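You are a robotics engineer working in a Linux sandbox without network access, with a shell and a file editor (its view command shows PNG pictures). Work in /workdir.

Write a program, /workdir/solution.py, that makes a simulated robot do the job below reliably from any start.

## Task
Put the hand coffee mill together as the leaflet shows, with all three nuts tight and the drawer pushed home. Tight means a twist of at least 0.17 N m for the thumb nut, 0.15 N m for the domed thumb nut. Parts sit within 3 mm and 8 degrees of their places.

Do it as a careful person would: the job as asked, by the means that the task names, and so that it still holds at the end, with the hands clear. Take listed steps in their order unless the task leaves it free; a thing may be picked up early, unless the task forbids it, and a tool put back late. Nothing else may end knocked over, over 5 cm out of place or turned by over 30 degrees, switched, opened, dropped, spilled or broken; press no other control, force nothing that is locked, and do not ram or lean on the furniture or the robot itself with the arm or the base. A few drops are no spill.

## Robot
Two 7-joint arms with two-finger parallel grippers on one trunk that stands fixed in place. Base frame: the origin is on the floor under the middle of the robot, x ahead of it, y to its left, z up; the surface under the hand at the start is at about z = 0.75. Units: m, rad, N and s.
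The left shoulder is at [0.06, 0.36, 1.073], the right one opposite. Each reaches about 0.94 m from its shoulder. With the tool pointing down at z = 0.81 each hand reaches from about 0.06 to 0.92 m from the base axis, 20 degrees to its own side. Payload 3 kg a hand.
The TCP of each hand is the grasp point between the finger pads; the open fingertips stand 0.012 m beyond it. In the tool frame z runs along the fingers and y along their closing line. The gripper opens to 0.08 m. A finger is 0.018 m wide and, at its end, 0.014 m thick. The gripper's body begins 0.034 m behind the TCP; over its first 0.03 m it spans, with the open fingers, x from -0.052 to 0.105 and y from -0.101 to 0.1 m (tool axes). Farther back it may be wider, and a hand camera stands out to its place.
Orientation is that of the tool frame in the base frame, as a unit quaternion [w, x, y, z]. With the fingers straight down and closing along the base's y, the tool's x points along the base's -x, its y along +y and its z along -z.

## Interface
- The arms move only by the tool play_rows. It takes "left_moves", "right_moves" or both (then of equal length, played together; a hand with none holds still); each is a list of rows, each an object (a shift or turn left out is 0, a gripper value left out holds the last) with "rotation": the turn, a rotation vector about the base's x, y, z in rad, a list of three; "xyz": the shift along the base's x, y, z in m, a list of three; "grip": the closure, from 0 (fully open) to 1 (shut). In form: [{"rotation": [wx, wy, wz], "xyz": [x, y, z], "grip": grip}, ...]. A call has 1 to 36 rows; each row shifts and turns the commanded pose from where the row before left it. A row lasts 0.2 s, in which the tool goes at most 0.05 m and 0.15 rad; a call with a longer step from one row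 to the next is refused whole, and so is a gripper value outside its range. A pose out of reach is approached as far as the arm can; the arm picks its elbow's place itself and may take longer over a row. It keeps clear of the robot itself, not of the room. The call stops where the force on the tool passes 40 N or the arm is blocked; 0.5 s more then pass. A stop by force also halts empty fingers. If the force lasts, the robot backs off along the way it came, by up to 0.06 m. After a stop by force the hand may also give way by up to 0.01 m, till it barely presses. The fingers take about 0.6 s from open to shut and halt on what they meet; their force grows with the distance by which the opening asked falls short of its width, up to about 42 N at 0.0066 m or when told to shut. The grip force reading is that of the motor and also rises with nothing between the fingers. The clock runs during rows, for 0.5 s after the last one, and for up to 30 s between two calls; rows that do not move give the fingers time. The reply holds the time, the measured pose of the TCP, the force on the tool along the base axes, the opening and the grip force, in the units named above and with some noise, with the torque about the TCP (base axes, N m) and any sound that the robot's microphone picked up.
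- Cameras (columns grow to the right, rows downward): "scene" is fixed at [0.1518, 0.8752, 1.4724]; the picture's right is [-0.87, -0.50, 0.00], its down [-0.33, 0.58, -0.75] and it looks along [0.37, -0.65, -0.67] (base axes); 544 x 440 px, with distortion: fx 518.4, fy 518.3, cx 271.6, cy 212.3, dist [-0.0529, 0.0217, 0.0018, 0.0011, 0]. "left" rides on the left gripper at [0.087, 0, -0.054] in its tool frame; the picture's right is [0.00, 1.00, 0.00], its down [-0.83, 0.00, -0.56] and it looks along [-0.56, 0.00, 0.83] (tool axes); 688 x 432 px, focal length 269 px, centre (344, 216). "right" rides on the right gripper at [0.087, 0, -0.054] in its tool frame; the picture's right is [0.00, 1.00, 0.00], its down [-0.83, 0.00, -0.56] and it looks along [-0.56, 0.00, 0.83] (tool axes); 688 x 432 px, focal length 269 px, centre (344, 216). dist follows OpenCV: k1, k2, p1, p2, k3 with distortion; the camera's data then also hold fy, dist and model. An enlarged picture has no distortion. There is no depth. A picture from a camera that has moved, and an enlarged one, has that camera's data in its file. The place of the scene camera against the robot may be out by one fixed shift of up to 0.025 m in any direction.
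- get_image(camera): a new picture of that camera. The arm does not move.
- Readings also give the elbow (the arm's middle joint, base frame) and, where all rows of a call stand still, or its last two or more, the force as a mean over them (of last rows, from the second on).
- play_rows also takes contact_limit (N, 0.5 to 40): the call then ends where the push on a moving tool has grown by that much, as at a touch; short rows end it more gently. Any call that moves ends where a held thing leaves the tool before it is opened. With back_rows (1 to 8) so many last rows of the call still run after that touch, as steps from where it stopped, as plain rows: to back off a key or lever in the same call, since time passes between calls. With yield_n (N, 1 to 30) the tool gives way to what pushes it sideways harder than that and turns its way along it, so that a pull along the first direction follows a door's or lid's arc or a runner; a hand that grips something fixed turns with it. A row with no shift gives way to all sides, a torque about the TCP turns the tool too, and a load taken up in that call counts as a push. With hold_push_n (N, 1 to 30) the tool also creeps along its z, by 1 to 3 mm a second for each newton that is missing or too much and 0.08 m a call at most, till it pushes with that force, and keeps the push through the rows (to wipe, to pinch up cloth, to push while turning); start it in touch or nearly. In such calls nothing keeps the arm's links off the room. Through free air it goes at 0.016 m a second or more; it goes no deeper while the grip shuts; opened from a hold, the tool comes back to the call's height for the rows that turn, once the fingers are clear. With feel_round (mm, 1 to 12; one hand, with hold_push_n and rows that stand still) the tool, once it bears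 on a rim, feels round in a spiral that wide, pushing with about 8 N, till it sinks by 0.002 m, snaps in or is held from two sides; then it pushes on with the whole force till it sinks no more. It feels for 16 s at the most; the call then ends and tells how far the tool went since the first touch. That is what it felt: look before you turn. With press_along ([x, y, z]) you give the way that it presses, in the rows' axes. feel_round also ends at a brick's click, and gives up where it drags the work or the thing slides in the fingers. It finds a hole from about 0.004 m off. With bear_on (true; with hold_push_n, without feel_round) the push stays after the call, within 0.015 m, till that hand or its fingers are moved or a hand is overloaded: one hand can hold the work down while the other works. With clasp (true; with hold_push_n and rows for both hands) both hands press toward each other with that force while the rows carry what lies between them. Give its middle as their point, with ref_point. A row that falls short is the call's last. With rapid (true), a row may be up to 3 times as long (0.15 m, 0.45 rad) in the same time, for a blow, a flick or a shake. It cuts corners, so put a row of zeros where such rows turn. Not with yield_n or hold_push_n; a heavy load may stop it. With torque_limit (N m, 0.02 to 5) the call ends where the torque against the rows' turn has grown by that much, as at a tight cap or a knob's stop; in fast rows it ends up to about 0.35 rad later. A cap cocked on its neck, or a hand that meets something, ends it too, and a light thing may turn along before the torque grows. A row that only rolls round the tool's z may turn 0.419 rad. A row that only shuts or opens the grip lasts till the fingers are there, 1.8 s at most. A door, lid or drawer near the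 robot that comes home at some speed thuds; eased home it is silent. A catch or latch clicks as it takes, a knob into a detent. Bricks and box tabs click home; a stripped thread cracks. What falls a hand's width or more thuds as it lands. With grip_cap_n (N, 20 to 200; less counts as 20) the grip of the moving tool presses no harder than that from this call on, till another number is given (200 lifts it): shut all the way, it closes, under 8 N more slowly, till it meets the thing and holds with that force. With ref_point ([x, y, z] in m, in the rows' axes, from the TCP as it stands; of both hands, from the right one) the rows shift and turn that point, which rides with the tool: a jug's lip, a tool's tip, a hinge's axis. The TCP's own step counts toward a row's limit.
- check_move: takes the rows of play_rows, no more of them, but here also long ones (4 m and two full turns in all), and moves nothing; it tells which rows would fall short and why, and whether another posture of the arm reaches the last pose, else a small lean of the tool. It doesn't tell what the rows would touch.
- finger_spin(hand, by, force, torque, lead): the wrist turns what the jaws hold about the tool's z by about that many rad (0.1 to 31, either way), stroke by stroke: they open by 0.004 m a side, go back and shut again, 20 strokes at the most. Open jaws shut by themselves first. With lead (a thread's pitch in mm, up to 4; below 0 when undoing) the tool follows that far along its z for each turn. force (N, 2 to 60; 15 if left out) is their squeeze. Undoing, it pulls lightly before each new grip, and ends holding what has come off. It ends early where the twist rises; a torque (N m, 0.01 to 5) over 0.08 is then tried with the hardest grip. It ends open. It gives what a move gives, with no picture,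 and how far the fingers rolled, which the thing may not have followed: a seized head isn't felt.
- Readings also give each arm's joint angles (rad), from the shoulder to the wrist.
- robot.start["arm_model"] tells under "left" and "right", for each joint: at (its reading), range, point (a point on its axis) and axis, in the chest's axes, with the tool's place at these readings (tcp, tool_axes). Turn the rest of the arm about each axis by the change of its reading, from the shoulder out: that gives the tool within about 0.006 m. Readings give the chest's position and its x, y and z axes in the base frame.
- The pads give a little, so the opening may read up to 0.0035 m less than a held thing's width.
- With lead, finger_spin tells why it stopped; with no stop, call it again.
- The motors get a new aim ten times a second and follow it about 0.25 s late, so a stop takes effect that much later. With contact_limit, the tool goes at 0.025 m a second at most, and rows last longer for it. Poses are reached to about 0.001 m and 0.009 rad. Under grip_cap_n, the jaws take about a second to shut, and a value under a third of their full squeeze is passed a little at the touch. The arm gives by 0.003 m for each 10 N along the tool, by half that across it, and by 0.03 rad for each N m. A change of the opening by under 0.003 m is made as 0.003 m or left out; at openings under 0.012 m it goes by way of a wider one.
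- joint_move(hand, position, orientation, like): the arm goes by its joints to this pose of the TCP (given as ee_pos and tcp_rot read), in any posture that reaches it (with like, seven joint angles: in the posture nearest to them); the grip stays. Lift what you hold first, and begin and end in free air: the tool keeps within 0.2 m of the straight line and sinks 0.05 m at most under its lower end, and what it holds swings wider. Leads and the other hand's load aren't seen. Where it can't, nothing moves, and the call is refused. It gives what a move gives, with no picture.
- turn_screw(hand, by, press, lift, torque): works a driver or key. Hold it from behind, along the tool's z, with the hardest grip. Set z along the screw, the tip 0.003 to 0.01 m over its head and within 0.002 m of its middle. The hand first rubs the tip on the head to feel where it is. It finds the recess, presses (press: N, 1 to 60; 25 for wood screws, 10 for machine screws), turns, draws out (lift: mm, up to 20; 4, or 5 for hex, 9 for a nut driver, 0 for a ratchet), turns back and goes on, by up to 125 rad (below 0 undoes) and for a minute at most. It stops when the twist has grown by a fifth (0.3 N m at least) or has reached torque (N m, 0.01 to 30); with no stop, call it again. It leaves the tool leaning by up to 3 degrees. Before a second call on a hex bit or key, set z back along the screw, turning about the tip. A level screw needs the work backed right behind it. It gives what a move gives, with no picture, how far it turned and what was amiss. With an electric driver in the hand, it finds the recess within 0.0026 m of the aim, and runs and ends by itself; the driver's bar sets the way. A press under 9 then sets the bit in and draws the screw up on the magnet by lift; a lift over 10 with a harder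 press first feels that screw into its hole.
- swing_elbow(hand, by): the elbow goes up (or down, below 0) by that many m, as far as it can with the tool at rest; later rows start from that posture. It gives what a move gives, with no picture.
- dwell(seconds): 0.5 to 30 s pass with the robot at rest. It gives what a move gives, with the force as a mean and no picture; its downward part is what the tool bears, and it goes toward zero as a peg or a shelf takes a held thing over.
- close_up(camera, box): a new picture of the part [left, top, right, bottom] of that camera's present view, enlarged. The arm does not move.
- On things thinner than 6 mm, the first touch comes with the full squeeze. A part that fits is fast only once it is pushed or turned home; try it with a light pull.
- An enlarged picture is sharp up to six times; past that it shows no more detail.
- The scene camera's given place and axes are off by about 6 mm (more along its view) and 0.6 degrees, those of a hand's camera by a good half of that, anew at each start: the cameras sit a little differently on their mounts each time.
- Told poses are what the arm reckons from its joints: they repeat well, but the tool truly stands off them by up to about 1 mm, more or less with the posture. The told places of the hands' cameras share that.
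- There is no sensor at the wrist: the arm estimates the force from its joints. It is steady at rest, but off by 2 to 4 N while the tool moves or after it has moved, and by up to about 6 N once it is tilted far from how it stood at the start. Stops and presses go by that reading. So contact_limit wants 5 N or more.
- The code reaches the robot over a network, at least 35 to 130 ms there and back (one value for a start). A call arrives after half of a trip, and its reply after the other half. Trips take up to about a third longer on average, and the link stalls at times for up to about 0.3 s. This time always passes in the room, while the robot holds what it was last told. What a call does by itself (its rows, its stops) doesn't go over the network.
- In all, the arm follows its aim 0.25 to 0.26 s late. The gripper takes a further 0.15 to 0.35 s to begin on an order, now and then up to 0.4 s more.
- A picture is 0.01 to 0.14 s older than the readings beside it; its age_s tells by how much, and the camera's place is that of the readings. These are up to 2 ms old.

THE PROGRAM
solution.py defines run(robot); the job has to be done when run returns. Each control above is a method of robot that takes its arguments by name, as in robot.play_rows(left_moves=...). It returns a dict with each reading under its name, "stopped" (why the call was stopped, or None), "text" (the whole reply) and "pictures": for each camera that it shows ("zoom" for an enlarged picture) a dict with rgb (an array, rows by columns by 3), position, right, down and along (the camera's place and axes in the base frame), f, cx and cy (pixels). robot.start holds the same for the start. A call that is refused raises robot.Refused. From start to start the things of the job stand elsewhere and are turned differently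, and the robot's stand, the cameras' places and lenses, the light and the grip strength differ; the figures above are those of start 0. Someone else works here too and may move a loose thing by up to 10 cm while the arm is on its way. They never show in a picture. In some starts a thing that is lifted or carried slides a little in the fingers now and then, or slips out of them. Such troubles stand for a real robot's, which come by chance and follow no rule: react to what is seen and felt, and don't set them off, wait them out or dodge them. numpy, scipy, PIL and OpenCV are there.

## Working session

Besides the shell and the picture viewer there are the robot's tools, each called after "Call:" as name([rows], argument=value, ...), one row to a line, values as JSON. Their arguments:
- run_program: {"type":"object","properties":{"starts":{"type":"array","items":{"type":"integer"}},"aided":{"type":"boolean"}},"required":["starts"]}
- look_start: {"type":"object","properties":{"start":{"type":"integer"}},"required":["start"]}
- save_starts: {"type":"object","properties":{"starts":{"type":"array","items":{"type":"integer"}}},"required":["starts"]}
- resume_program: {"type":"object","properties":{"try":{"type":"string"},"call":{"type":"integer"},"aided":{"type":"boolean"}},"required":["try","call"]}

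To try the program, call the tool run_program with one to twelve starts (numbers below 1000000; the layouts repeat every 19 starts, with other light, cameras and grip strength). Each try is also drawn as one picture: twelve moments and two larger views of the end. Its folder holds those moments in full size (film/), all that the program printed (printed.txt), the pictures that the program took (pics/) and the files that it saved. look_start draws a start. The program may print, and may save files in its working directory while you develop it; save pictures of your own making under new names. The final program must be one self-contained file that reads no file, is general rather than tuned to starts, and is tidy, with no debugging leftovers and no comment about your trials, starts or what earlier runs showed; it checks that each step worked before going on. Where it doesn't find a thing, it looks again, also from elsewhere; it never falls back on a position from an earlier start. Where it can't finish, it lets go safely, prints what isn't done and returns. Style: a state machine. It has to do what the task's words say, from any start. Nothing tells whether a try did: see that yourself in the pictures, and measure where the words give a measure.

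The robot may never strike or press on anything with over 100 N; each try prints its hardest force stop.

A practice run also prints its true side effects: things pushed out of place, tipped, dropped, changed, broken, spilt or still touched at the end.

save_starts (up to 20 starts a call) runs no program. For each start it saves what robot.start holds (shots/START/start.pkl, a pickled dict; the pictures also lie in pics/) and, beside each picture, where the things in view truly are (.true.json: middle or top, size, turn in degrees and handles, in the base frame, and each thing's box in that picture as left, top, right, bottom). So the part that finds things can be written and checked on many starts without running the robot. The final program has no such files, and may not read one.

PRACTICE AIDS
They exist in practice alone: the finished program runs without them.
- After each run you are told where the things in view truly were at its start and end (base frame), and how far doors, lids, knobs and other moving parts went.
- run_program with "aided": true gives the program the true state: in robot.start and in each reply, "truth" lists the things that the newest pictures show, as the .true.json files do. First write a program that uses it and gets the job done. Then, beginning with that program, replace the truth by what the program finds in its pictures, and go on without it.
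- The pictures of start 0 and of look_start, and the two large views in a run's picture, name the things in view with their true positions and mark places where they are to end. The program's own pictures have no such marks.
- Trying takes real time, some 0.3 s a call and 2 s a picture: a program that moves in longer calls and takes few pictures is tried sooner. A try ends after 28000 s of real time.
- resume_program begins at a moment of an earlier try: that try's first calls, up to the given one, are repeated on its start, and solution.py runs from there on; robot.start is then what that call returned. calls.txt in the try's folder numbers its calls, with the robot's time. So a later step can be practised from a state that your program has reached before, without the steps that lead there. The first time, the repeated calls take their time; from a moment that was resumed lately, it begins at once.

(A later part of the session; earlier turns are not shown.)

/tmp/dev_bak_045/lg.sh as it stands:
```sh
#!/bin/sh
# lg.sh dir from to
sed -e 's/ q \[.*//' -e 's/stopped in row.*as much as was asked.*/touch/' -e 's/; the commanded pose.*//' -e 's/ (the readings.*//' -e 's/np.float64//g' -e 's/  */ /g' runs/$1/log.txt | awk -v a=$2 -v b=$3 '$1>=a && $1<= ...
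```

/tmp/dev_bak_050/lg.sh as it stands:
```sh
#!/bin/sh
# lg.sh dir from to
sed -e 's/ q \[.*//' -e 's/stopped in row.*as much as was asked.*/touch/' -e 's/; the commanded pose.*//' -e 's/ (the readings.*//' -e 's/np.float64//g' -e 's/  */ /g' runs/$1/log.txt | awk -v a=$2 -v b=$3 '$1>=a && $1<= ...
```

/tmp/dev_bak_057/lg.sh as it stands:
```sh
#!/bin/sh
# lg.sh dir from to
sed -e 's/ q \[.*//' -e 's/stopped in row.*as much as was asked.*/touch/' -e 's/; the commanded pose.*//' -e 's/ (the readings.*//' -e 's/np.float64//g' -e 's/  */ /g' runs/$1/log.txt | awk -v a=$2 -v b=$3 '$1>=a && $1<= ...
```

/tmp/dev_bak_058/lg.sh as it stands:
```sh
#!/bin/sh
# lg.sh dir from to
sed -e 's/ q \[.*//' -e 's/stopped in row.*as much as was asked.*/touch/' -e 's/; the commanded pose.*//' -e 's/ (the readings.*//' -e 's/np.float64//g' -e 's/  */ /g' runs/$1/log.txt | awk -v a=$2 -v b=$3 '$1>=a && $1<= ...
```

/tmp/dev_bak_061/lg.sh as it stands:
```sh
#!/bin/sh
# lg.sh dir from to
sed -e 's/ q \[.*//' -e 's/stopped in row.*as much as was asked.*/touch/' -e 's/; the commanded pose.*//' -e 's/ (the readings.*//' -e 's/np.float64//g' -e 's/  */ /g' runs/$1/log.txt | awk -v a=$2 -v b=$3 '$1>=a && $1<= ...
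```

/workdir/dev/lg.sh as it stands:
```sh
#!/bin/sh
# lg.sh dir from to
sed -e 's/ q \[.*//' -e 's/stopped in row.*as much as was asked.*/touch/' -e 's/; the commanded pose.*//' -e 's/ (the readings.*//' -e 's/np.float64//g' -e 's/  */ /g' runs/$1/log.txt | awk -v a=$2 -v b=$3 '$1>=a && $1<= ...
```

```bash
cd /workdir && sh dev/lg.sh 062_start213 220 400 190; echo; sh dev/lg.sh 062_start210 900 1060 190; ls runs/062_start213 | head -100 | tr '\n' ' '
```

```text
 221.8 c105 grip 9.9 45.1
 222.8 c107 fit d007 match spindle met 0.78 d [ 0.3 -0.6 0.5] [-0.1 0.3 0. ] [626.7 599.5 770.5] y-0.0 t0.2
 222.8 c107 CARRY spindle
 225.6 c108 call play_rows 2.8s stopped in row 10 (left hand): the held thing left the tool
 225.6 c108 travel: the part slipped out of the fingers from [626.7 599.5 858.2] y45.0 t179.8 h-2.36 [-0.01, 0.53, -0.41, 1.96, 0.31, 0.71, -2.96] to [667.2 280.7 948.5] y2.6 t179.9 h-3.10 n
 225.6 c108 SETBACK the part slipped out of the fingers
 225.6 c108 RECOVER spindle
 225.6 c108 PLAN spindle
 225.6 c108 FIND spindle
 235.0 c112 make_out d008 spindle met 0.48 ev 86 [653.3 397.2 750.0] y-26.9 t0.3 -> [625.4 433.8 767.6] y-39.8 t97.5
 245.7 c116 make_out d009 spindle met 0.52 ev 83 [625.4 433.8 767.6] y-39.8 t97.5 -> [625.9 433.6 768.1] y-16.7 t97.2
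 245.7 c116 PLAN spindle
 245.7 c116 move left spindle at [625.9 433.6 768.1] y-16.7 t97.2 h-1.3>-1.3 lean -0.30>-0.31 to [618.5 655.2 768.0] y-16.8 t96.7 cpu 7.5
 245.7 c116 GRASP spindle
 258.4 c118 fit d010 match spindle met 0.63 d [-0.2 -0.1 1.9] [ 0.4 -0.2 0. ] rel [-47.1 -151.4 19.1] y130.9 t97.6
 260.9 c120 feel short 0.0 F [-0.5, -1.0, 1.6] side [ 0.3 -0.8 0. ]
 264.7 c124 grip 9.3 44.9
 265.8 c125 grip 38.4 0.1
 265.8 c125 SETBACK the fingers did not close on the spindle as they should
 265.8 c125 RECOVER spindle
 267.0 c126 PLAN spindle
 267.0 c126 FIND spindle
 275.0 c130 make_out d011 spindle met 0.51 ev 74 [625.8 433.5 770.0] y-16.5 t97.6 -> [596.7 438.9 767.6] y13.3 t94.7
 284.8 c134 make_out d012 spindle met 0.53 ev 60 [596.7 438.9 767.6] y13.3 t94.7 -> [596.0 439.5 768.0] y16.5 t98.4
 284.8 c134 PLAN spindle
 284.8 c134 move left spindle at [596.0 439.5 768.0] y16.5 t98.4 h-1.0>-1.0 lean -0.30>-0.31 to [603.9 655.8 768.6] y16.5 t97.8 cpu 7.1
 284.8 c134 GRASP spindle
 296.8 c136 fit d013 match spindle met 0.64 d [0. 0.4 1.4] [-1. -0.2 -0.5] rel [-25.5 -172.9 18.6] y163.4 t97.3
 299.3 c138 feel short -0.9 F [-1.2, -1.6, 2.5] side [ 0.1 0.4 -0.9]
 302.8 c142 grip 9.3 45.2
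 304.4 c143 grip 27.2 0.0
 304.4 c143 SETBACK the fingers did not close on the spindle as they should
 304.4 c143 RECOVER spindle
 305.6 c144 PLAN spindle
 305.6 c144 FIND spindle
 313.0 c148 make_out d014 spindle met 0.61 ev 67 [596.0 439.9 769.4] y16.0 t97.3 -> [584.6 435.5 767.4] y-177.8 t97.8
 323.6 c152 make_out d015 spindle met 0.62 ev 77 [584.6 435.5 767.4] y-177.8 t97.8 -> [583.9 435.5 768.7] y32.8 t97.6
 323.6 c152 PLAN spindle
 323.6 c152 move left spindle at [583.9 435.5 768.7] y32.8 t97.6 h-0.8>-0.8 lean -0.30>-0.31 to [590.9 650.4 768.1] y32.5 t97.0 cpu 7.9
 323.6 c152 GRASP spindle
 336.6 c154 fit d016 match spindle met 0.63 d [0.8 0.6 0.3] [-0.2 -0.1 -0.2] rel [-13.8 -175.7 18.2] y179.9 t97.3
 339.1 c156 feel short -0.0 F [0.1, -0.8, 1.9] side [-0.7 -0. 0. ]
 342.9 c160 grip 9.3 45.0
 344.1 c161 grip 27.2 0.1
 344.1 c161 SETBACK the fingers did not close on the spindle as they should
 344.1 c161 RECOVER spindle
 345.3 c162 PLAN spindle
 345.3 c162 SURVEY spindle
 353.4 c168 call swing_elbow 1.0s None 
 388.0 c199 spot case 0.44 [679.1 266.1 751.1] y38.8 t0.0 | 0.17 [667.1 281.0 751.1] y39.0 t0.1 | 0.12 [708.4 229.2 751.1] y38.2 t0.1 tint [[0.14, 0.08], [0.32, -0.13]]
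 388.0 c199 orient [679.1 266.1 751.1] y-141.2 t0.0 tops [0.65, 0.56] fronts [33, -48, 4, -16]

 920.0 c502 call swing_elbow 1.3s None 
 922.4 c505 call swing_elbow 1.3s None 
 922.4 c506 calib right [-0.99 4.41 2.91] [-0.0004 0.0016 0.0007] met 0.53 [737.0 294.1 750.0] y-138.6 t0.0
 929.4 c508 call swing_elbow 1.3s None 
 929.4 c509 fit d123 match crank met 0.74 d [-1.4 2.4 1.9] [-0.9 -0.1 0.4] [835.2 -36.4 759.9] y-138.6 t69.9
 931.8 c511 feel short 0.4 F [-1.0, 0.0, 2.5] side [-0.8 0.4 0.4]
 935.3 c515 grip 3.1 44.9
 936.5 c516 grip 21.5 0.0
 936.5 c516 SETBACK the fingers did not close on the crank as they should
 936.5 c516 RECOVER crank
 937.6 c517 PLAN crank
 937.6 c517 FIND crank
 955.6 c522 call swing_elbow 1.2s None 
 955.6 c523 make_out d124 crank met 0.65 ev 144 [835.2 -36.4 759.9] y-138.6 t69.9 -> [842.1 -52.0 757.9] y-149.7 t68.5
 966.6 c527 make_out d125 crank met 0.70 ev 164 [842.1 -52.0 757.9] y-149.7 t68.5 -> [842.3 -52.0 758.2] y-149.6 t69.0
 966.6 c527 PLAN crank
 966.6 c527 move right crank at [842.3 -52.0 758.2] y-149.6 t69.0 h1.0>1.0 lean -0.00>-0.03 to [487.1 287.1 762.0] y-149.7 t68.2 cpu 7.5
 966.6 c527 GRASP crank
 990.7 c530 call swing_elbow 1.0s None 
 990.7 c531 fit d126 match crank met 0.71 d [ 0.7 -0.4 2.3] [-5.7 -2.2 0.2] [843.0 -52.4 760.5] y-149.1 t75.0
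 993.2 c533 feel short -0.5 F [-0.8, -0.4, 0.2] side [-0.3 0.2 -0.5]
 996.8 c537 grip 3.1 45.2
 998.8 c538 grip 60.5 0.1
 998.8 c538 SETBACK the fingers did not close on the crank as they should
 998.8 c538 RECOVER crank
1000.0 c539 PLAN crank
1000.0 c539 FIND crank
1017.0 c544 call swing_elbow 1.1s None 
1017.0 c545 make_out d127 crank met 0.66 ev 145 [843.0 -52.4 760.5] y-149.1 t75.0 -> [821.2 -21.0 758.5] y-119.7 t70.0
1027.8 c549 make_out d128 crank met 0.73 ev 188 [821.2 -21.0 758.5] y-119.7 t70.0 -> [821.4 -21.1 758.5] y-119.7 t68.9
1027.8 c549 PLAN crank
1027.8 c549 move right crank at [821.4 -21.1 758.5] y-119.7 t68.9 h1.0>1.0 lean -0.00>0.04 to [477.2 309.3 759.7] y-119.7 t68.8 cpu 7.9
1027.8 c549 GRASP crank
1051.7 c552 fit d129 match crank met 0.69 d [ 0.7 -0. 1.5] [-0.8 -1.7 0.2] [822.1 -21.2 760.0] y-119.5 t70.8
1054.3 c554 feel short -0.3 F [-2.6, -1.4, 0.1] side [-0. -0.2 -0.3]
1057.8 c558 grip 3.1 45.3
1058.7 c560 fit d130 match crank met 0.33 d [1.5 0. 0.4] [-1.4 -0.4 -0.7] [823.2 -21.5 778.1] y-120.1 t71.9
1058.7 c560 fit d131 match crank met 0.68 d [ 2.9 -0.9 1.7] [-14.8 -14.8 -0.7] [824.5 -22.5 779.3] y-119.8 t90.9
1058.7 c560 CARRY crank
calls.txt d000_case0.jpg d001_case0.jpg d002_case0.jpg d003_case0.jpg d004_case0.jpg d005_case0.jpg d006_spindle0.jpg d007_spindle0.jpg d008_ex0.jpg d008_ex1.jpg d009_ex0.jpg d009_ex1.jpg d010_spindle0.jpg d011_ex0.jpg d011_ex1.jpg d012_ex0.jpg d012_ex1.jpg d013_spindle0.jpg d014_ex0.jpg d014_ex1.jpg d015_ex0.jpg d015_ex1.jpg d016_spindle0.jpg d017_ex0.jpg d017_ex1.jpg d018_ex0.jpg d018_ex1.jpg d019_spindle0.jpg d020_spindle0.jpg d021_spindle0.jpg d022_ex0.jpg d022_ex1.jpg d023_ex0.jpg d023_ex1.jpg d024_spindle0.jpg d025_spindle0.jpg d026_spindle0.jpg d027_case0.jpg d028_spindle0.jpg d029_case0.jpg d030_case0.jpg d031_spindle0.jpg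 d032_ring0.jpg d033_ring0.jpg d034_ring0.jpg d035_case0.jpg d036_square0.jpg d037_ring0.jpg d038_case0.jpg d039_case0.jpg d040_ring0.jpg d041_hopper0.jpg d042_hopper0.jpg d043_hopper0.jpg d044_case0.jpg d045_square0.jpg d046_hopper0.jpg d047_case0.jpg d048_square0.jpg d049_hopper0.jpg d050_case0.jpg d051_case0.jpg d052_hopper0.jpg d053_first0.jpg d054_first0.jpg d055_first0.jpg d056_case0.jpg d057_case0.jpg d058_first0.jpg d059_case0.jpg d060_first0.jpg d061_case0.jpg d062_first0.jpg d063_case0.jpg d064_first0.jpg d065_case0.jpg d066_first0.jpg d067_case0.jpg d068_first0.jpg d069_case0.jpg d070_first0.jpg d071_case0.jpg d072_first0.jpg d073_case0.jpg d074_first0.jpg d075_case0.jpg d076_first0.jpg d077_case0.jpg d078_first0.jpg d079_case0.jpg d080_first0.jpg d081_case0.jpg d082_first0.jpg d083_second0.jpg d084_second0.jpg d085_second0.jpg d086_case0.jpg d087_case0.jpg d088_second0.jpg 
```

```bash
cd /workdir && cat dev/c_parts.py; cat dev/t22.py
```

```text
# --------------------------------------------------------------------------- the mill's parts

LID = 87                    # height of the case's top, mm
SQUARE = 100.7              # height of the middle of the square on the spindle, mm
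PITCH = 1 * MM              # of all three threads
STUD = 58.1                 # the studs stand this far out along both axes, mm
OPENING = np.array([0, -64, 30]) * MM               # the middle of the drawer's opening in the case
DRAWER_KNOB = np.array([0, -26.8, 19.5]) * MM       # where the drawer is pushed, in its axes
DRAWER_END = np.array([0, 116.2, 0]) * MM           # and its far end


def cap(radius, foot, top, steps=6):
    """The corners of a rounded top."""
    angles = np.linspace(0, math.pi / 2, steps)[:-1]
    return [(radius * math.cos(a), foot + (top - foot) * math.sin(a)) for a in angles] + [(0, top)]


def case_shape():
    """The drawer's opening faces -y."""
    shape = Shape(2.0).box((-73.9, 73.9), (-73.9, 73.9), (75.4, LID)).circle(24.4, (0, 0, LID))
    shape.box((-73.5, 73.5), (-73.5, 73.5), (0, 12), edges=False)
    shape.box((-64, 64), (-64, 64), (12, 75.4), edges=False)
    for side in (-1, 1):
        shape.line(*[(side * x, y, LID) for x, y in ((24.5, 6.3), (33.6, 6.3), (33.6, -6.3), (24.5, -6.3))])
        shape.lathe([(2.9, LID), (2.9, 103.5), (2, 105.2), (0, 105.2)], (side * STUD, side * STUD, 0), soft=(1,))
    shape.cloud = shape.cloud[np.linalg.norm(shape.cloud[:, :2], axis=1) > 24.4 * MM]
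    return shape


def opening_shape():
    """The rim of the drawer's opening in the case."""
    shape = Shape(1.5).line((-41.2, -64.2, 13), (-41.2, -64.2, 51.5), (41.2, -64.2, 51.5), (41.2, -64.2, 13))
    return shape.box((-64, 64), (-64, 64), (12, 75.4), edges=False)


THREADED_TIP = [(2.85, 105.2), (2.85, 115.7), (1.9, 117.3), (0, 117.3)]


def spindle_shape():
    shape = Shape(0.7).lathe([(0, 0), (4, 0), (4, 13.2), (16.6, 13.2), (7.7, 37.2), (4.92, 37.2), (4.92, 96.2),
                              (0, 96.2)])
    shape.box((-3.25, 3.25), (-3.25, 3.25), (96.2, 105.2), edges=False)
    return shape.lathe(THREADED_TIP, soft=(1,))


def square_shape():
    """The spindle's upper end, about the middle of its square."""
    shape = Shape(0.3).box((-3.25, 3.25), (-3.25, 3.25), (-4.5, 4.5))
    shape.lathe([(4.92, -12), (4.92, -4.5), (0, -4.5)])
    return shape.lathe(THREADED_TIP, (0, 0, -SQUARE), soft=(1,))


def ears_shape():
    """The two lugs of the ring burr."""
    return Shape(1.0).box((22.8, 32.5), (-5, 5), (16, 20)).box((-22.8, -32.5), (-5, 5), (16, 20))


def ring_shape():
    return ears_shape().lathe([(15, 0), (22.5, 0), (23.5, 1), (23.5, 30), (22.5, 31), (18.45, 31), (12.9, 18), (15, 0)],
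                              soft=(6,))


def hopper_shape():
    shape = Shape(1.2).lathe([(24.4, 0), (34.1, 0), (34.1, 3.9), (27.6, 3.9), (27.6, 9.2), (41.3, 39.9), (38.05, 39.9),
                              (24.4, 8.4), (24.4, 0)], soft=(4, 7))
    shape.lathe([(5.4, 27), (11, 27), (11, 52.9), (10, 53.9), (5.4, 53.9), (5.4, 27)])
    for side in (-1, 1):
        shape.box((side * 32, side * 93), (-11, 11), (0, 3.5)).circle(4, (side * 82.2, 0, 3.5))
    return shape


def nut_shape():
    return Shape(0.6).lathe([(3.3, 0), (6.7, 0), (6.7, 8), (12.53, 8), (12.53, 17), (11.5, 18), (3.3, 18), (3.3, 0)])


def collar_shape():
    return Shape(0.7).lathe([(6.1, 0), (15, 0), (16, 1), (16, 7), (15, 8), (6.1, 8), (5.55, 4), (6.1, 0)], soft=(6,))


def crank_shape():
    """The hub lies at the origin, the knob along +x."""
    shape = Shape(0.8).lathe([(0, 0), (10.45, 0), (10.45, 9.4), (9.85, 10), (0, 10)])
    shape.line(*[(3.7 * x, 3.7 * y, 10) for x, y in ((1, 1), (-1, 1), (-1, -1), (1, -1), (1, 1))])
    shape.box((8.5, 91.9), (-5.6, 5.6), (4, 7.8))
    knob = [(0, 0), (5, 0), (5, 4), (6, 7.8), (6, 16.5), (9.8, 17.5), (12.85, 20.5)] + cap(12.85, 31.6, 38)
    return shape.lathe(knob, (85, 0, 0), soft=range(4, 12))


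def dome_shape():
    return Shape(0.6).lathe([(0, 0), (3.3, 0), (12.53, 0), (12.53, 13.2)] + cap(12.2, 13.2, 19.5, 7), soft=range(5, 10))


def drawer_shape():
    """The origin lies at the foot of the front's inner face, and the knob points along -y."""
    shape = Shape(2.0).box((-44.7, 44.7), (-7.6, 0), (0, 42)).box((-40, 40), (111.4, 116.2), (0, 36))
    shape.box((-35.2, 35.2), (0, 111.4), (0, 5))
    for side in (-1, 1):
        shape.box((side * 40, side * 35.2), (0, 111.4), (0, 36))
    knob = [(3.9, 0), (3.9, 7.5), (8.7, 10.4), (8.7, 17.7), (6.7, 19.2), (0, 19.2)]
    return shape.lathe(knob, (0, -7.6, 21), turn(X * math.pi / 2), soft=(2, 3))


def bottle_shape():
    """A square syrup bottle, which is no part of the mill."""
    return Shape(2.0).box((-24, 24), (-24, 24), (5, 105)).lathe([(14, 105), (14, 133), (10, 133)])


ROUND = 24                  # the symmetry of a part that looks alike all round
ACROSS, ALONG = (Y, -Y), (X, -X)

# Where the fingers may close on a part: the middle between them and the closing lines (None for any line across
# its z), in its axes; the width; how far the fingertips go past the middle; whether the part can be fitted so.
Pinch = namedtuple("Pinch", "centre closings width depth fits", defaults=(True,))


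def seat(x, y, z, yaw=0.0):
    return pose(np.array([x, y, z]) * MM, yaw=yaw)


@dataclass(eq=False)
class Part:
    """A part of the mill: what it looks like, how it is held and fitted, and what is known of it."""

    name: str
    shape: Shape
    symmetry: int                   # how many turns about its z look alike
    tint: tuple                     # see View.tint
    pinches: list
    entry: np.ndarray = None        # where the hand lets go of it, in the case's axes
    gates: tuple = ()               # how far before the entry the hand stops to take aim, mm
    way: tuple = (0, 0, 1)          # from the entry back along the way that it comes
    rest_of_way: float = 0          # how far it is then screwed or pushed on, mm
    twist: float = 0                # at which it counts as tight, N m
    reversible: bool = False
    frame: np.ndarray = None        # its pose when last seen
    known: bool = False
    mounted: bool = False
    done: bool = False
    spoilt: tuple = ()              # tool poses at which taking it has failed
    in_vain: tuple = ()             # places where it has been looked for since it was lost

    @cached_property
    def rests(self):
        """The ways in which it can lie by itself, upright first."""
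        ups = thinned([Z, *stable_ups(self.shape)], self.symmetry, 0.3)
        return [Rest(self.shape, up, self.symmetry) for up in ups if not (self.reversible and up[2] < -0.9)]

    @property
    def slack(self):
        """How far short of its entry it may come to rest, as a nut does on the start of its thread."""
        return (2 + 0.3 * self.rest_of_way) * MM

    @property
    def cloud(self):
        return carry(self.frame, self.shape.cloud)

    def corners(self, margin=6 * MM):
        return carry(self.frame, list(product(*(self.shape.bounds + [[-margin], [margin]]).T)))

    def middle(self, frame=None):
        return carry(self.frame if frame is None else frame, self.shape.bounds.mean(0))


def mill_parts():
    """The parts in the order of the leaflet."""
    plate = [Pinch(48.3 * side * axis + 82 * Z, (axis, -axis), 51.3, 5) for axis in (Y, X) for side in (-1, 1)]
    walls = [Pinch((37.6 * side, y, 29), ALONG, 4.8, 7, y < 20) for y in (18, 56, 96) for side in (-1, 1)]
    nuts = [Part(f"{which} thumb nut", nut_shape(), ROUND, (0.15, -0.56), [Pinch((0, 0, 13), None, 25, 6.5)],
                 seat(side * STUD, side * STUD, 98), (11,), rest_of_way=7, twist=0.17)
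            for which, side in (("first", 1), ("second", -1))]
    return [
        Part("case", case_shape(), 2, (0.35, -0.2), plate),
        Part("spindle", spindle_shape(), ROUND, (0.08, -0.06), [Pinch((0, 0, 82), None, 9.8, 6)],
             seat(0, 0, 54), (56, 17)),
        Part("ring burr", ring_shape(), 2, (0.04, 0.0),
             [Pinch((0, 0, 26), None, 47, 3.6), *(Pinch((0, 0, z), None, 47, 5, False) for z in (14, 4))],
             seat(0, 0, 67), (111, 24)),
        Part("hopper", hopper_shape(), 2, (0.44, -1.1),
             [Pinch((0, 0, 48.5), None, 22, 6), Pinch((0, 0, 51), None, 22, 4, False),
              Pinch((0, 0, 2), ACROSS, 68.2, 4, False)], seat(0, 0, LID, math.pi / 4), (91, 60, 21)),
        *nuts,
        Part("collar", collar_shape(), ROUND, (0.77, -0.13), [Pinch((0, 0, 4), None, 32, 2.8)],
             seat(0, 0, 141), (34,), reversible=True),
        Part("crank", crank_shape(), 1, (0.07, 0.06),
             [Pinch((21, 0, 5.9), (Y,), 11.2, 4.7), Pinch((45, 0, 5.9), ACROSS, 11.2, 4.7, False),
              Pinch((85, 0, 27), None, 25.7, 6, False), Pinch((45, 0, 5.9), (Z, -Z), 3.8, 4, False)],
             seat(0, 0, 150), (33,)),
        Part("domed nut", dome_shape(), ROUND, (0.03, 0.03), [Pinch((0, 0, 6.6), None, 25, 5.2)],
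             seat(0, 0, 165), (11,), rest_of_way=5, twist=0.15),
        Part("drawer", drawer_shape(), 1, (0.33, -0.27),
             [*walls, Pinch((0, 113.8, 29), ACROSS, 4.8, 7, False), Pinch((0, -21.6, 21), ALONG, 17.4, 6, False)],
             seat(0, -110, 12.8), (94,), (0, -1, 0), 45.8),
    ]
__name__='x'
exec(open('/workdir/dev/t7.py').read())
import json,glob,re
def picture(d,n):
    C=[int(l.split()[0]) for l in open(d+'/calls.txt') if l.split()[-1] in('close_up','get_image')]; P=sorted(glob.glob(d+'/pics/*.png'),key=lambda f:int(f.split('/')[-1].split('_')[0]))[3:]
    f=P[C.index(n)]; p=json.load(open(f[:-3]+'json')); p['rgb']=cv2.imread(f)[:,:,::-1]; return p
def view(d,n,a,opening=SPAN):
    v=View(picture(d,n),a.mount); v.screens=[(boxes_shape([*finger_boxes(opening),BODY[0]]),v.told@inverse(CAMERA))]; return v
def shots(d,a,b): return [int(l.split()[0]) for l in open(d+'/calls.txt') if l.split()[-1] in('close_up','get_image') and a<=int(l.split()[0])<=b]
def overlay(v,shape,F,name):
    im=(255*(v.rgb[:,:,::-1]/255.)**0.7).astype(np.uint8).copy(); t=Trace(v,shape,inverse(v.camera)@F,0.6*MM)
    if len(t.points):
        m=t.likeness(np.zeros(len(t.points)),0.2*MM)[0].max(1)
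        for (u,w),k in zip(t.pixels,m): cv2.circle(im,(int(u*16),int(w*16)),10,(0,255,0) if k>0.4 else (0,0,255),-1,cv2.LINE_AA,4)
    cv2.imwrite(name,im)
```

```bash
cd /workdir && cat dev/d_arm.py; cat dev/z_debug.py
```

```text
# --------------------------------------------------------------------------- the arms

DOWN = np.diag([-1.0, 1.0, -1.0])
CAMERA = pose((0.0866, 0, -0.0539), turn(-Y * 0.5975) @ turn(Z * math.pi / 2))
SPAN = 0.08                 # the widest opening
HIGH_UP = TABLE + 0.36      # the height from which on a hand may swing freely
TOUCH, FIRM = 8, 25         # the push, in N, at which a guarded move stops, and one that is to shift the mill

# The hand as boxes (lowest corner, highest corner) in the tool's axes, and the wrist behind it as a rod.
BODY = np.array([[(-22, -101, -60), (22, 101, -34)], [(-32, -104, -125), (32, 104, -60)],
                 [(-52, -25, -90), (-22, 25, -45)]]) * MM
CAMERA_BOXES = np.array([[(70, -16, -72), (106, 16, -35)], [(22, -8, -100), (70, 8, -62)]]) * MM
HULL = np.vstack([BODY, CAMERA_BOXES])
HULL_CORNERS = np.vstack([list(product(*box.T)) for box in HULL])
FINGER = np.array([[(-9.3, 0, -6.6), (9.3, 14.5, 12)], [(-10.5, 7, -16), (10.5, 21, -6.6)],
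                   [(-10.8, 12, -34), (10.8, 28, -16)]]) * MM
WRIST = (-0.15 * Z, -0.23 * Z, 0.052)


class Dropped(Setback):
    """What the hand held has left it."""


class Refused(Setback):
    """The robot would not take a call."""


class Blocked(Setback):
    """An arm was stopped on its way."""


def stance(position, heading, lean=0.0):
    """A tool pose with a level closing line. With heading 0 the camera is on the robot's side of the hand;
    a lean above 0 raises the camera."""
    return pose(position, turn(Z * heading) @ turn(Y * lean) @ DOWN)


def heading_of(tool):
    return math.atan2(-tool[0, 1], tool[1, 1])


def tip_drop(lean):
    """How far the lowest corner of a finger lies under the TCP."""
    return (12 * math.cos(lean) + 8 * abs(math.sin(lean))) * MM


def underside(tool):
    """The height of the highest surface that the hand can work on in this pose."""
    tips = tool[2, 3] - tip_drop(math.atan2(tool[2, 0], -tool[2, 2]))
    return min(tips + 1.5 * MM, carry(tool, HULL_CORNERS)[:, 2].min() - 4 * MM)


def finger_boxes(opening):
    finger = FINGER + Y * opening / 2
    return np.vstack([finger, np.sort(finger * (1, -1, 1), axis=1)])


def boxes_shape(boxes):
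    shape = Shape(3.0)
    for box in boxes:
        shape.box(*box.T / MM, edges=False)
    return shape


def gap_to_boxes(points, boxes, enough=0.03):
    """The least distance from any of the points to any of the boxes, up to enough; below 0 inside one."""
    points = points[((points > boxes[:, 0].min(0) - enough) & (points < boxes[:, 1].max(0) + enough)).all(1)]
    for low, high in boxes:
        out = np.maximum(low - points, points - high)
        inmost = np.maximum(np.maximum(out[:, 0], out[:, 1]), out[:, 2])
        near = inmost < enough
        gaps = np.linalg.norm(np.maximum(out[near], 0), axis=1) + np.minimum(inmost[near], 0)
        enough = gaps.min(initial=enough)
    return enough


def gap_to_rod(points, a, b, radius):
    share = np.clip((points - a) @ (b - a) / ((b - a) @ (b - a) + 1e-12), 0, 1)
    return np.linalg.norm(points - a - np.outer(share, b - a), axis=1).min(initial=1.0) - radius


def room(tool, opening, cloud, finger_weight=3):
    """How near the hand comes to the table and to a cloud; a gap at the fingers counts for more."""
    cloud = cloud[cloud[:, 2] > min(tool[2, 3], carry(tool, HULL_CORNERS)[:, 2].min()) - 0.045]
    cloud = carry(inverse(tool), cloud[((cloud - carry(tool, -0.1 * Z)) ** 2).sum(1) < 0.22 ** 2])
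    return min(finger_weight * gap_to_boxes(cloud, finger_boxes(opening)), gap_to_boxes(cloud, HULL),
               gap_to_rod(cloud, *WRIST), carry(tool, HULL_CORNERS)[:, 2].min() - TABLE)


def between(start, end, swing=None, stride=0.04):
    """Poses along a straight way, the last of them its end; swing is the change of heading."""
    if swing is None:
        swing = wrap(heading_of(end) - heading_of(start))
    shift, rest = end[:3, 3] - start[:3, 3], turn_between(start, turn(-Z * swing) @ end[:3, :3])
    count = math.ceil(max(np.linalg.norm(shift) / stride, (abs(swing) + np.linalg.norm(rest)) / 0.135, 1))
    return [pose(start[:3, 3] + s * shift, turn(Z * s * swing) @ turn(s * rest) @ start[:3, :3])
            for s in np.arange(1, count + 1) / count]


class Arm:
    """One arm: its readings, its joints' geometry, its camera, and the calls that move it."""

    def __init__(self, robot, side):
        self.robot, self.side = robot, side
        self.reading = robot.start
        model = robot.start["arm_model"][side]
        chest = pose(robot.start["chest position"], np.array(robot.start["chest axes"]).T)
        self.rest, self.limits = np.array(model["at"]), np.array(model["range"])
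        self.pivots, self.axes = carry(chest, model["point"]), unit(np.array(model["axis"]) @ chest[:3, :3].T)
        self.handed = np.sign(self.axes[0, 2])      # the two arms are mirror images
        self.tool_at_rest = self.tool
        self.parking = stance((0.35, 0.55 if side == "left" else -0.45, 1.15), 0)
        self.mount = np.eye(4)          # the camera's true pose in the axes of its told pose
        self.calibrated = False
        self.white = self.view(robot.start["pictures"][side]).white

    # ---- readings

    def read(self, name):
        return np.array(self.reading[f"{self.side}_{name}"])

    @property
    def tool(self):
        w, x, y, z = self.read("tcp_rot")
        return pose(self.read("ee_pos"), Rotation.from_quat([x, y, z, w]).as_matrix())

    @property
    def joints(self):
        return self.read("joint angles")

    @property
    def opening(self):
        return float(self.read("opening"))

    # ---- geometry

    def links(self, joints):
        """The tool's pose, and each joint's place and axis, at these angles."""
        rotation, shift, pivots, axes = np.eye(3), np.zeros(3), [], []
        for pivot, axis, angle in zip(self.pivots, self.axes, joints - self.rest):
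            pivots.append(rotation @ pivot + shift)
            axes.append(rotation @ axis)
            rotation = rotation @ turn(axis * angle)
            shift = pivots[-1] - rotation @ pivot
        return pose(shift, rotation) @ self.tool_at_rest, np.array(pivots), np.array(axes)

    def bearing(self, position):
        x, y, _ = position - self.pivots[0]
        return math.atan2(y, x)

    def stretch(self, tool):
        """From the shoulder to the wrist, at a tool pose."""
        return carry(tool, -0.207 * Z) - self.pivots[0]

    def within_reach(self, tool, *reached):
        """A tool pose, drawn toward the shoulder if it stretches the arm both far and more than some others do."""
        out, most = self.stretch(tool), max([0.79, *(np.linalg.norm(self.stretch(one)) for one in reached)])
        return shifted(tool, -unit(out) * max(np.linalg.norm(out) - most, 0))

    def aloft(self, tool):
        """A tool pose brought to the height of the shoulder, at an easy distance from it."""
        out = (tool[:3, 3] - self.pivots[0]) * (1, 1, 0)
        return pose(self.pivots[0] + unit(out) * np.clip(np.linalg.norm(out), 0.42, 0.55) + Z * 0.04, tool[:3, :3])

    def course(self, goal, swing, righted=False):
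        """Poses that lead to a goal with this change of heading; if righted, the hand points straight down between."""
        if not righted:
            return between(self.tool, goal, swing, 0.03)
        here, there = (self.within_reach(stance(tool[:3, 3], heading_of(tool))) for tool in (self.tool, goal))
        legs = (self.tool, here, 0), (here, there, swing), (there, goal, 0)
        return [tool for leg in legs for tool in between(*leg, 0.03)]

    def slack(self, joints):
        """How far the joints are from their limits, and the elbow from being straight."""
        return min((joints - self.limits[:, 0]).min(), (self.limits[:, 1] - joints).min(), joints[3] - 0.5)

    def droop(self, joints):
        """By what angle the elbow has swung from its highest place round the line from shoulder to wrist."""
        shoulder, elbow, wrist = self.links(joints)[1][[0, 3, 4]]
        plumb, actual = unit(np.cross(wrist - shoulder, [Z, elbow - shoulder]))
        return math.acos(np.clip(plumb @ actual, -1, 1))

    def comfortable(self, joints):
        """Whether the elbow is up, and the wrist has not flipped over to where it has little range."""
        return self.droop(joints) < 0.7 and abs(joints[2]) < 1.1 and not (abs(joints[4]) > 1.9 and joints[5] < 0)

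    def _approach(self, target, joints, upright=0.0):
        """The joint angles one least step nearer to a tool pose, and how far off the tool was before it."""
        tool, pivots, axes = self.links(joints)
        error = np.r_[target[:3, 3] - tool[:3, 3], 0.3 * turn_between(tool, target)]
        jacobian = np.vstack([np.cross(axes, tool[:3, 3] - pivots).T, 0.3 * axes.T])
        wish = -upright * joints * (np.arange(7) == 2)
        step = wish + jacobian.T @ np.linalg.solve(jacobian @ jacobian.T + 1e-5 * np.eye(6), error - jacobian @ wish)
        return joints + step / max(1, np.abs(step).max() / 0.5), np.linalg.norm(error)

    def solve(self, target):
        """Joint angles for a tool pose, elbow up and well inside the limits; None if there are none."""
        out = self.stretch(target)
        if np.linalg.norm(out) > 0.81:
            return None
        bearing, middle = math.atan2(out[1], out[0]), self.limits[6].mean()
        joints = np.array([self.handed * bearing, 0.2, 0, 2.0, 0, 1.0, self.handed * (bearing - heading_of(target))])
        for count in range(16):
            joints, error = self._approach(target, joints, 0.5)
            if count > 2 and error < 0.5 * MM:
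                joints[6] = middle + wrap(joints[6] - middle)
                return joints if self.slack(joints) > 0.2 and abs(joints[2]) < 0.7 and abs(joints[4]) < 1.7 else None
        return None

    def track(self, poses):
        """The joint angles that the arm will take along these poses; None if it cannot follow them freely."""
        joints = self.joints
        track = [joints]
        least = min(0.06, self.slack(joints) - 0.02)
        for target in poses:
            for _ in range(7):
                joints, error = self._approach(target, joints)
                if error < 2 * MM:
                    break
            if error > 2 * MM or self.slack(joints) < least:
                return None
            track.append(joints)
        return track

    def forearm(self, joints):
        """The forearm as rods (one end, other end, radius); it meets the wrist from one side."""
        _, pivots, axes = self.links(joints)
        wrist, back, side = pivots[4], -self.handed * axes[4], self.handed * axes[5]
        return [(wrist, wrist + 0.08 * side, 0.052), (wrist + 0.085 * side, wrist + 0.06 * side + 0.2 * back, 0.042),
                (wrist + 0.23 * back, pivots[3], 0.066)]

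    def forearm_room(self, joints, cloud):
        cloud = cloud[cloud[:, 2] > TABLE + 0.04][::3]
        return min(min(gap_to_rod(cloud, a, b, radius), min(a[2], b[2]) - radius - TABLE - 0.04)
                   for a, b, radius in self.forearm(joints))

    def cloud(self, tool, joints, opening):
        """Points over the hand, the wrist and the forearm."""
        ball = unit(np.array([way for way in product((-2, -1, 0, 1, 2), repeat=3) if max(np.abs(way)) == 2]))
        rods = [(carry(tool, WRIST[0]), carry(tool, WRIST[1]), WRIST[2]), *self.forearm(joints)]
        balls = [centre + radius * ball for a, b, radius in rods for centre in np.linspace(a, b, 5)]
        return np.vstack([carry(tool, boxes_shape([*finger_boxes(opening), *HULL]).cloud), *balls])

    # ---- calls

    def call(self, name, **arguments):
        try:
            reply = getattr(self.robot, name)(**arguments)
        except self.robot.Refused as refusal:
            raise Refused(f"{name} was refused: {refusal}")
        if f"{self.side}_ee_pos" in reply:
            self.reading = reply
        if "left the tool" in (reply.get("stopped") or ""):
            raise Dropped("the part slipped out of the fingers")
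        return reply

    def play(self, rows, guard=None):
        """Plays rows. With a guard (N) a touch ends them quietly; otherwise any stop is a setback."""
        options = {"contact_limit": guard} if guard else {}
        for i in range(0, len(rows), 36):
            stopped = self.call("play_rows", **{f"{self.side}_moves": rows[i:i + 36]}, **options)["stopped"]
            if stopped and guard:
                return
            if stopped:
                raise Blocked(f"the {self.side} arm was stopped: {stopped}")

    def follow(self, poses, opening=None, guard=None):
        poses = [self.tool, *poses]
        rows = [{"xyz": (b[:3, 3] - a[:3, 3]).tolist(), "rotation": turn_between(a, b).tolist()}
                for a, b in pairwise(poses)]
        if opening is not None:
            rows = rows or [{}]
            rows[len(rows) // 3].update(self.grip_row(opening))
        self.play(rows, guard)

    def retrace(self, trail):
        """Goes back along the poses on which the arm has got stuck, as it does near the robot's own body."""
        gaps = [apart(tool, self.tool) + 0.2 * angle_between(tool, self.tool) for tool in trail]
        back = trail[:max(np.argmin(gaps), 1)][::-1]
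        self.follow(between(self.tool, back[0]) + back[1:])
        self.raise_elbow()

    def go(self, target):
        self.follow(between(self.tool, target, stride=0.02))

    def shift(self, shift):
        self.go(shifted(self.tool, shift))

    def settle(self, target):
        """Goes to a pose nearby and takes up what the arm falls short of it."""
        for _ in range(3):
            if apart(self.tool, target) > 0.25 * MM or angle_between(self.tool, target) > 0.005:
                self.go(target)

    def feel(self, target, guard=TOUCH):
        """Goes slowly to a pose, or till it touches something; returns how far it fell short."""
        way = unit(target[:3, 3] - self.tool[:3, 3])
        self.follow(between(self.tool, target, stride=5 * MM), guard=guard)
        return (target[:3, 3] - self.tool[:3, 3]) @ way

    def wriggle(self, target, way):
        """Presses along a way and feels round till the load sinks in; returns how far it then is from a pose."""
        self.call("play_rows", **{f"{self.side}_moves": [{}, {}]}, hold_push_n=TOUCH, feel_round=3,
                  press_along=way.tolist())
        return (target[:3, 3] - self.tool[:3, 3]) @ way

    def mimic(self, postures):
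        """Leads the tool along the poses that it has as the joints go evenly from one of some postures to the next."""
        postures, offset = [self.joints, *postures], inverse(self.links(self.joints)[0]) @ self.tool
        legs = (np.linspace(a, b, math.ceil(np.abs(b - a).sum() / 0.06) + 1)[1:] for a, b in pairwise(postures))
        self.follow([self.links(joints)[0] @ offset for leg in legs for joints in leg])

    def hoist(self):
        """Takes the TCP straight up by the shoulder and the elbow alone, which it can with the wrist at a limit."""
        postures, start = [self.joints], self.links(self.joints)[0]
        for rise in np.arange(0.015, HIGH_UP - self.tool[2, 3], 0.015):
            tool, pivots, axes = self.links(postures[-1])
            jacobian = np.cross(axes, tool[:3, 3] - pivots).T * (np.arange(7) < 4)
            postures.append(postures[-1] + np.linalg.pinv(jacobian) @ ((start - tool)[:3, 3] + Z * rise))
        self.mimic(postures[1:])

    def change_posture(self, target):
        """Takes the hand high over everything, and there by the joints to a pose that it can reach. Where the robot
        finds no way itself, the wrist is first bent to its usual side."""
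        self.hoist()
        joints, (x, y, z, w) = self.solve(target), Rotation.from_matrix(target[:3, :3]).as_quat().tolist()
        try:
            self.call("joint_move", hand=self.side, position=target[:3, 3].tolist(), orientation=[w, x, y, z],
                      like=joints.tolist())
        except Refused:
            self.mimic([np.where(np.arange(7) == 5, max(self.joints[5], 0.7), self.joints), joints])

    def raise_elbow(self):
        if self.droop(self.joints) > 0.35:
            self.call("swing_elbow", hand=self.side, by=0.3)

    def stroke_rows(self, sweep, width, opening):
        """Rows that grip a knurled head as hard as the fingers can, turn it clockwise, let go and turn back."""
        count = math.ceil(sweep / 0.38)
        there, back = ([{"rotation": [0, 0, way * sweep / count]}] * count for way in (-1, 1))
        return [self.grip_row(width - 7 * MM), *there, self.grip_row(opening), *back]

    def withstands(self, torque):
        """Whether the knurled head between the fingers takes this twist without turning on."""
        reply = self.call("finger_spin", hand=self.side, by=0.7, force=60, torque=torque, lead=PITCH / MM)
        if reply["stopped"] and "torque asked" not in reply["stopped"]:
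            raise Setback(f"the stroke was stopped: {reply['stopped']}")
        return bool(reply["stopped"]) and abs(reply["fingers rolled"]) < 0.3

    @staticmethod
    def grip_row(opening):
        return {"grip": float(np.clip(1 - opening / SPAN, 0, 1))}

    def grip(self, opening):
        self.play([self.grip_row(opening)])

    def look(self, points=None):
        """A picture of the hand's camera, enlarged round the points if there are any."""
        if points is None:
            picture = self.call("get_image", camera=self.side)["pictures"][self.side]
        else:
            lens = self.robot.start["pictures"][self.side]
            size = np.array(lens["rgb"].shape[1::-1])
            seen = carry(inverse(self.tool @ CAMERA @ self.mount), points)
            pixels = [lens["cx"], lens["cy"]] + lens["f"] * seen[:, :2] / np.maximum(seen[:, 2:], 0.01)
            pixels = np.clip(pixels, 0, size)
            half = size / 2 * np.clip((np.ptp(pixels, axis=0) / size).max(), 1 / 6, 0.99)
            middle = np.clip((pixels.min(0) + pixels.max(0)) / 2, half, size - half)
            box = [int(round(edge)) for edge in (*(middle - half), *(middle + half))]
            picture = self.call("close_up", camera=self.side, box=box)["pictures"]["zoom"]
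        return self.view(picture)

    def view(self, picture):
        view = View(picture, self.mount)
        view.screens = [(boxes_shape([*finger_boxes(self.opening), BODY[0]]), self.tool)]
        return view


# ---- development only
import pickle, time, traceback, sys
_LOG=open('log.txt','w',buffering=1); _N=[0]; _T=[0.0]; _C=[0]; _J=[None]; _TAG=['']; _CAP=[2800]
def log(*a): print('%6.1f c%d'%(_T[0],_C[0]),*a,file=_LOG)
def fmt(T): return '[%.1f %.1f %.1f] y%.1f t%.1f'%(*(T[:3,3]/MM),math.degrees(yaw_of(T)),math.degrees(tilt_of(T)))
def _draw(placed,tag):
    ims={}
    for view,shape,rel in placed:
        if id(view) not in ims: ims[id(view)]=(255*(view.rgb[:,:,::-1]/255.)**0.7).astype(np.uint8).copy()
        im=ims[id(view)]; t=Trace(view,shape,rel,0.6*MM)
        if len(t.points):
            m=t.likeness(np.zeros(len(t.points)),0.2*MM)[0].max(1)
            for (u,v),k in zip(t.pixels,m): cv2.circle(im,(int(u*16),int(v*16)),12,(0,255,0) if k>0.4 else (0,0,255),-1,cv2.LINE_AA,4)
    for k,im in enumerate(ims.values()): cv2.imwrite('d%03d_%s%d.jpg'%(_N[0],tag,k),im,[1,80])
    _N[0]+=1
def _name(shape):
    j=_J[0]; return next((p.name.split()[0] for p in j.bench.parts if p.shape is shape),'square')
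_locate=locate
def locate(shapes,views,guess,leeway,reach):
    f,m=_locate(shapes,views,guess,leeway,reach); who=sys._getframe(1).f_code.co_name
    if who=='fit': who=sys._getframe(2).f_code.co_name
    if who not in('spot','<listcomp>','<genexpr>','sight_square','best_of') and _J[0].bench.case.frame is not None:
        b=_J[0].bench; n=_name(shapes[0]); rel=inverse(b.case.frame)@f
        if who=='match' and sys._getframe(2).f_locals['best']>m and sys._getframe(2).f_locals['guess'] is not sys._getframe(2).f_locals['guesses'][0]: return f,m
        log('   fit d%03d'%_N[0],who,n,'met %.2f'%m,'d',((f[:3,3]-guess[:3,3])/MM).round(1),np.degrees(turn_between(guess,f)).round(1),fmt(f) if n=='case' or np.linalg.norm(rel[:2,3])>.2 else 'rel '+fmt(rel))
        _draw(laid(shapes,views,f),n)
    elif who=='sight_square': _J[0]._sq=(views,shapes); _J[0]._sqm=getattr(_J[0],'_sqm',[])[-3:]+[round(m,2)]
    return f,m
def _after(cls,name,fn):
    old=getattr(cls,name)
    def new(self,*a,**k):
        r=old(self,*a,**k); fn(self,r,*a,**k); return r
    setattr(cls,name,new)
def _sq(c,r,arm):
    f=c.bench.spindle.frame@pose(Z*SQUARE*MM); log('   square d%03d'%_N[0],[float(x) for x in _J[0]._sqm],r,fmt(inverse(c.bench.case.frame)@f)); _draw(laid(_J[0]._sq[1],_J[0]._sq[0],f),'square')
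_after(Crew,'sight_square',_sq)
def _spot(c,r,part,views,*a):
    white=c.bench.left.white
    log('   spot',part.name,' | '.join('%.2f %s'%(s,fmt(f)) for s,f in r[:(5 if part.tint is None else 3)]),'tint',[np.round(t,2).tolist() for t in [v.tint(part.shape,r[0][1],white) for v in views] if t is not None][:2] if r else '')
_after(Crew,'spot',_spot)
def _mo(c,r,part,views,guesses,reach):
    guess=guesses[0]
    log('   make_out d%03d'%_N[0],part.name,'met %.2f ev %.0f'%(r[1],evidence(part.shape,views,r[0])/MM),fmt(guess),'->',fmt(r[0])); _draw(laid([part.shape],views,r[0]),'ex')
_after(Crew,'make_out',_mo)
def _cal(c,r,arm,views,*a):
    P=laid([c.bench.case.shape],views,c.bench.case.frame)
    log('   calib',arm.side,(arm.mount[:3,3]/MM).round(2),turn_between(np.eye(4),arm.mount).round(4),'met %.2f'%support(P),fmt(c.bench.case.frame))
_after(Crew,'calibrate',_cal)
def _ori(c,r,views):
    f=c.bench.case.frame; F=[f@pose(yaw=k*math.pi/2) for k in range(4)]
    log('   orient',fmt(f),'tops',[round(float(support(laid([c.bench.case.shape],views,g))),2) for g in F[:2]],'fronts',[round((matches(laid([c.opening],views,g))-.3).sum()) for g in F])
_after(Crew,'orient_case',_ori)
_after(Arm,'feel',lambda a,r,t,*x:log('   feel short %.1f'%(r/MM),'F',a.reading[a.side+'_ft_force'],'side',((a.tool[:3,3]-t[:3,3])/MM).round(1)))
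_after(Arm,'grip',lambda a,r,o:log('   grip %.1f'%(a.opening/MM),a.reading[a.side+'_finger_force']))
_travel=Crew.travel
def travel(c,arm,goal,*a):
    t0,q0=arm.tool,arm.joints
    try: _travel(c,arm,goal,*a)
    except Setback as e:
        log('   travel:',e,'from',fmt(t0),'h%.2f'%heading_of(t0),q0.round(2).tolist(),'to',fmt(goal),'h%.2f'%heading_of(goal),'now',fmt(arm.tool)); _save(_J[0],'plan'); raise
Crew.travel=travel
_after(Arm,'wriggle',lambda a,r,t,*x:log('   wriggle short %.1f'%(r/MM),'F',a.reading[a.side+'_ft_force'],'side',((a.tool[:3,3]-t[:3,3])/MM).round(1)))
_follow=Arm.follow
def follow(a,poses,*x,**k):
    tr=a.track(poses) if len(poses)>6 else None; _follow(a,poses,*x,**k)
    if tr and (np.abs(tr[-1]-a.joints).max()>.15): log('   track',tr[-1].round(2),'real',a.joints.round(2))
Arm.follow=follow
_call=Arm.call
def _tour(c,r,steps):
    if len(steps)>1: pickle.dump(([[dict(rgb=cv2.imencode('.png',v.rgb)[1],told=v.told,f=v.f,centre=v.centre) for v in g] for g in r],_J[0]._start.get('truth')),open('tour.pk','wb'))
_after(Crew,'tour',_tour)
TIME_ALLOWED=2400
def call(self,name,**k):
    _C[0]+=1; t0=_T[0]
    if _T[0]>_CAP[0] or _C[0]>1800: raise KeyboardInterrupt('cap')
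    try: r=getattr(self.robot,name)(**k)
    except self.robot.Refused as e: log('   REFUSED',name,e); raise Refused(f'{name} was refused: {e}')
    _T[0]=r.get('t',_T[0])
    if r.get('stopped') or name in('joint_move','swing_elbow','finger_spin'): log('   call',name,'%.1fs'%(_T[0]-t0),r.get('stopped'),r.get('fingers rolled',''),'q',np.round(r.get(self.side+'_joint angles',[]),2).tolist())
    if f'{self.side}_ee_pos' in r: self.reading=r
    if 'left the tool' in (r.get('stopped') or ''): raise Dropped('the part slipped out of the fingers')
    return r
Arm.call=call
def _wrap(name):
    old=getattr(Job,name)
    def new(self):
        t0=time.process_time(); m=self.move
        log(name.upper(),self.step.name)
        _save(self,name)
        try: r=old(self)
        except Setback as e: log('  SETBACK',e); raise
        except Exception: log('  SETBACK ERROR',traceback.format_exc()); raise
        if name=='plan' and r is State.GRASP:
            m=self.move; t=m.hold.part.frame@m.hold.grip; g=m.goal@m.hold.grip
            log('  move',m.hold.arm.side,m.hold.part.name,'at',fmt(m.hold.part.frame),'h%.1f>%.1f lean %.2f>%.2f'%(heading_of(t),heading_of(g),math.atan2(t[2,0],-t[2,2]),math.atan2(g[2,0],-g[2,2])),'fit' if m.fitting else 'to '+fmt(m.goal),'cpu %.1f'%(time.process_time()-t0))
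        return r
    setattr(Job,name,new)
def _save(j,name):
    if name=='plan':
        b=j.bench
        pickle.dump(dict(fixed=b.fixed.astype(np.float32),parts=[(p.frame,p.known,p.mounted,p.done,p.spoilt) for p in b.parts],arms=[(a.mount,a.calibrated,{k:v for k,v in a.reading.items() if k not in('pictures','truth')}) for a in b.arms],start=None),open('st%03d.pk'%_C[0],'wb'))
for _s in State:
    if _s is not State.END: _wrap(_s.name.lower())
def run(robot):
    j=_J[0]=Job(robot); j._start=robot.start; pickle.dump(robot.start,open('start.pk','wb'))
    try: j.run()
    except BaseException: log(traceback.format_exc()); print(traceback.format_exc()[-600:])
    log('END cpu %.0f'%time.process_time())
```

```bash
cd /workdir && sed -n 66,76p runs/062_start213/log.txt | cut -c1-400; sed -n 119,128p runs/062_start213/calls.txt | cut -c1-300
```

```text
 235.0 c112    make_out d008 spindle met 0.48 ev 86 [653.3 397.2 750.0] y-26.9 t0.3 -> [625.4 433.8 767.6] y-39.8 t97.5
 245.7 c116    make_out d009 spindle met 0.52 ev 83 [625.4 433.8 767.6] y-39.8 t97.5 -> [625.9 433.6 768.1] y-16.7 t97.2
 245.7 c116 PLAN spindle
 245.7 c116   move left spindle at [625.9 433.6 768.1] y-16.7 t97.2 h-1.3>-1.3 lean -0.30>-0.31 to [618.5 655.2 768.0] y-16.8 t96.7 cpu 7.5
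 245.7 c116 GRASP spindle
 258.4 c118    fit d010 match spindle met 0.63 d [-0.2 -0.1  1.9] [ 0.4 -0.2  0. ] rel [-47.1 -151.4 19.1] y130.9 t97.6
 260.9 c120    feel short 0.0 F [-0.5, -1.0, 1.6] side [ 0.3 -0.8  0. ]
 264.7 c124    grip 9.3 44.9
 265.8 c125    grip 38.4 0.1
 265.8 c125   SETBACK the fingers did not close on the spindle as they should
 265.8 c125 RECOVER spindle
119 259.5 s play_rows
120 260.9 s play_rows
121 261.7 s play_rows
122 262.5 s play_rows
123 263.3 s play_rows
124 264.7 s play_rows
125 265.8 s play_rows
126 267.0 s play_rows
127 271.9 s play_rows
128 272.0 s close_up
```

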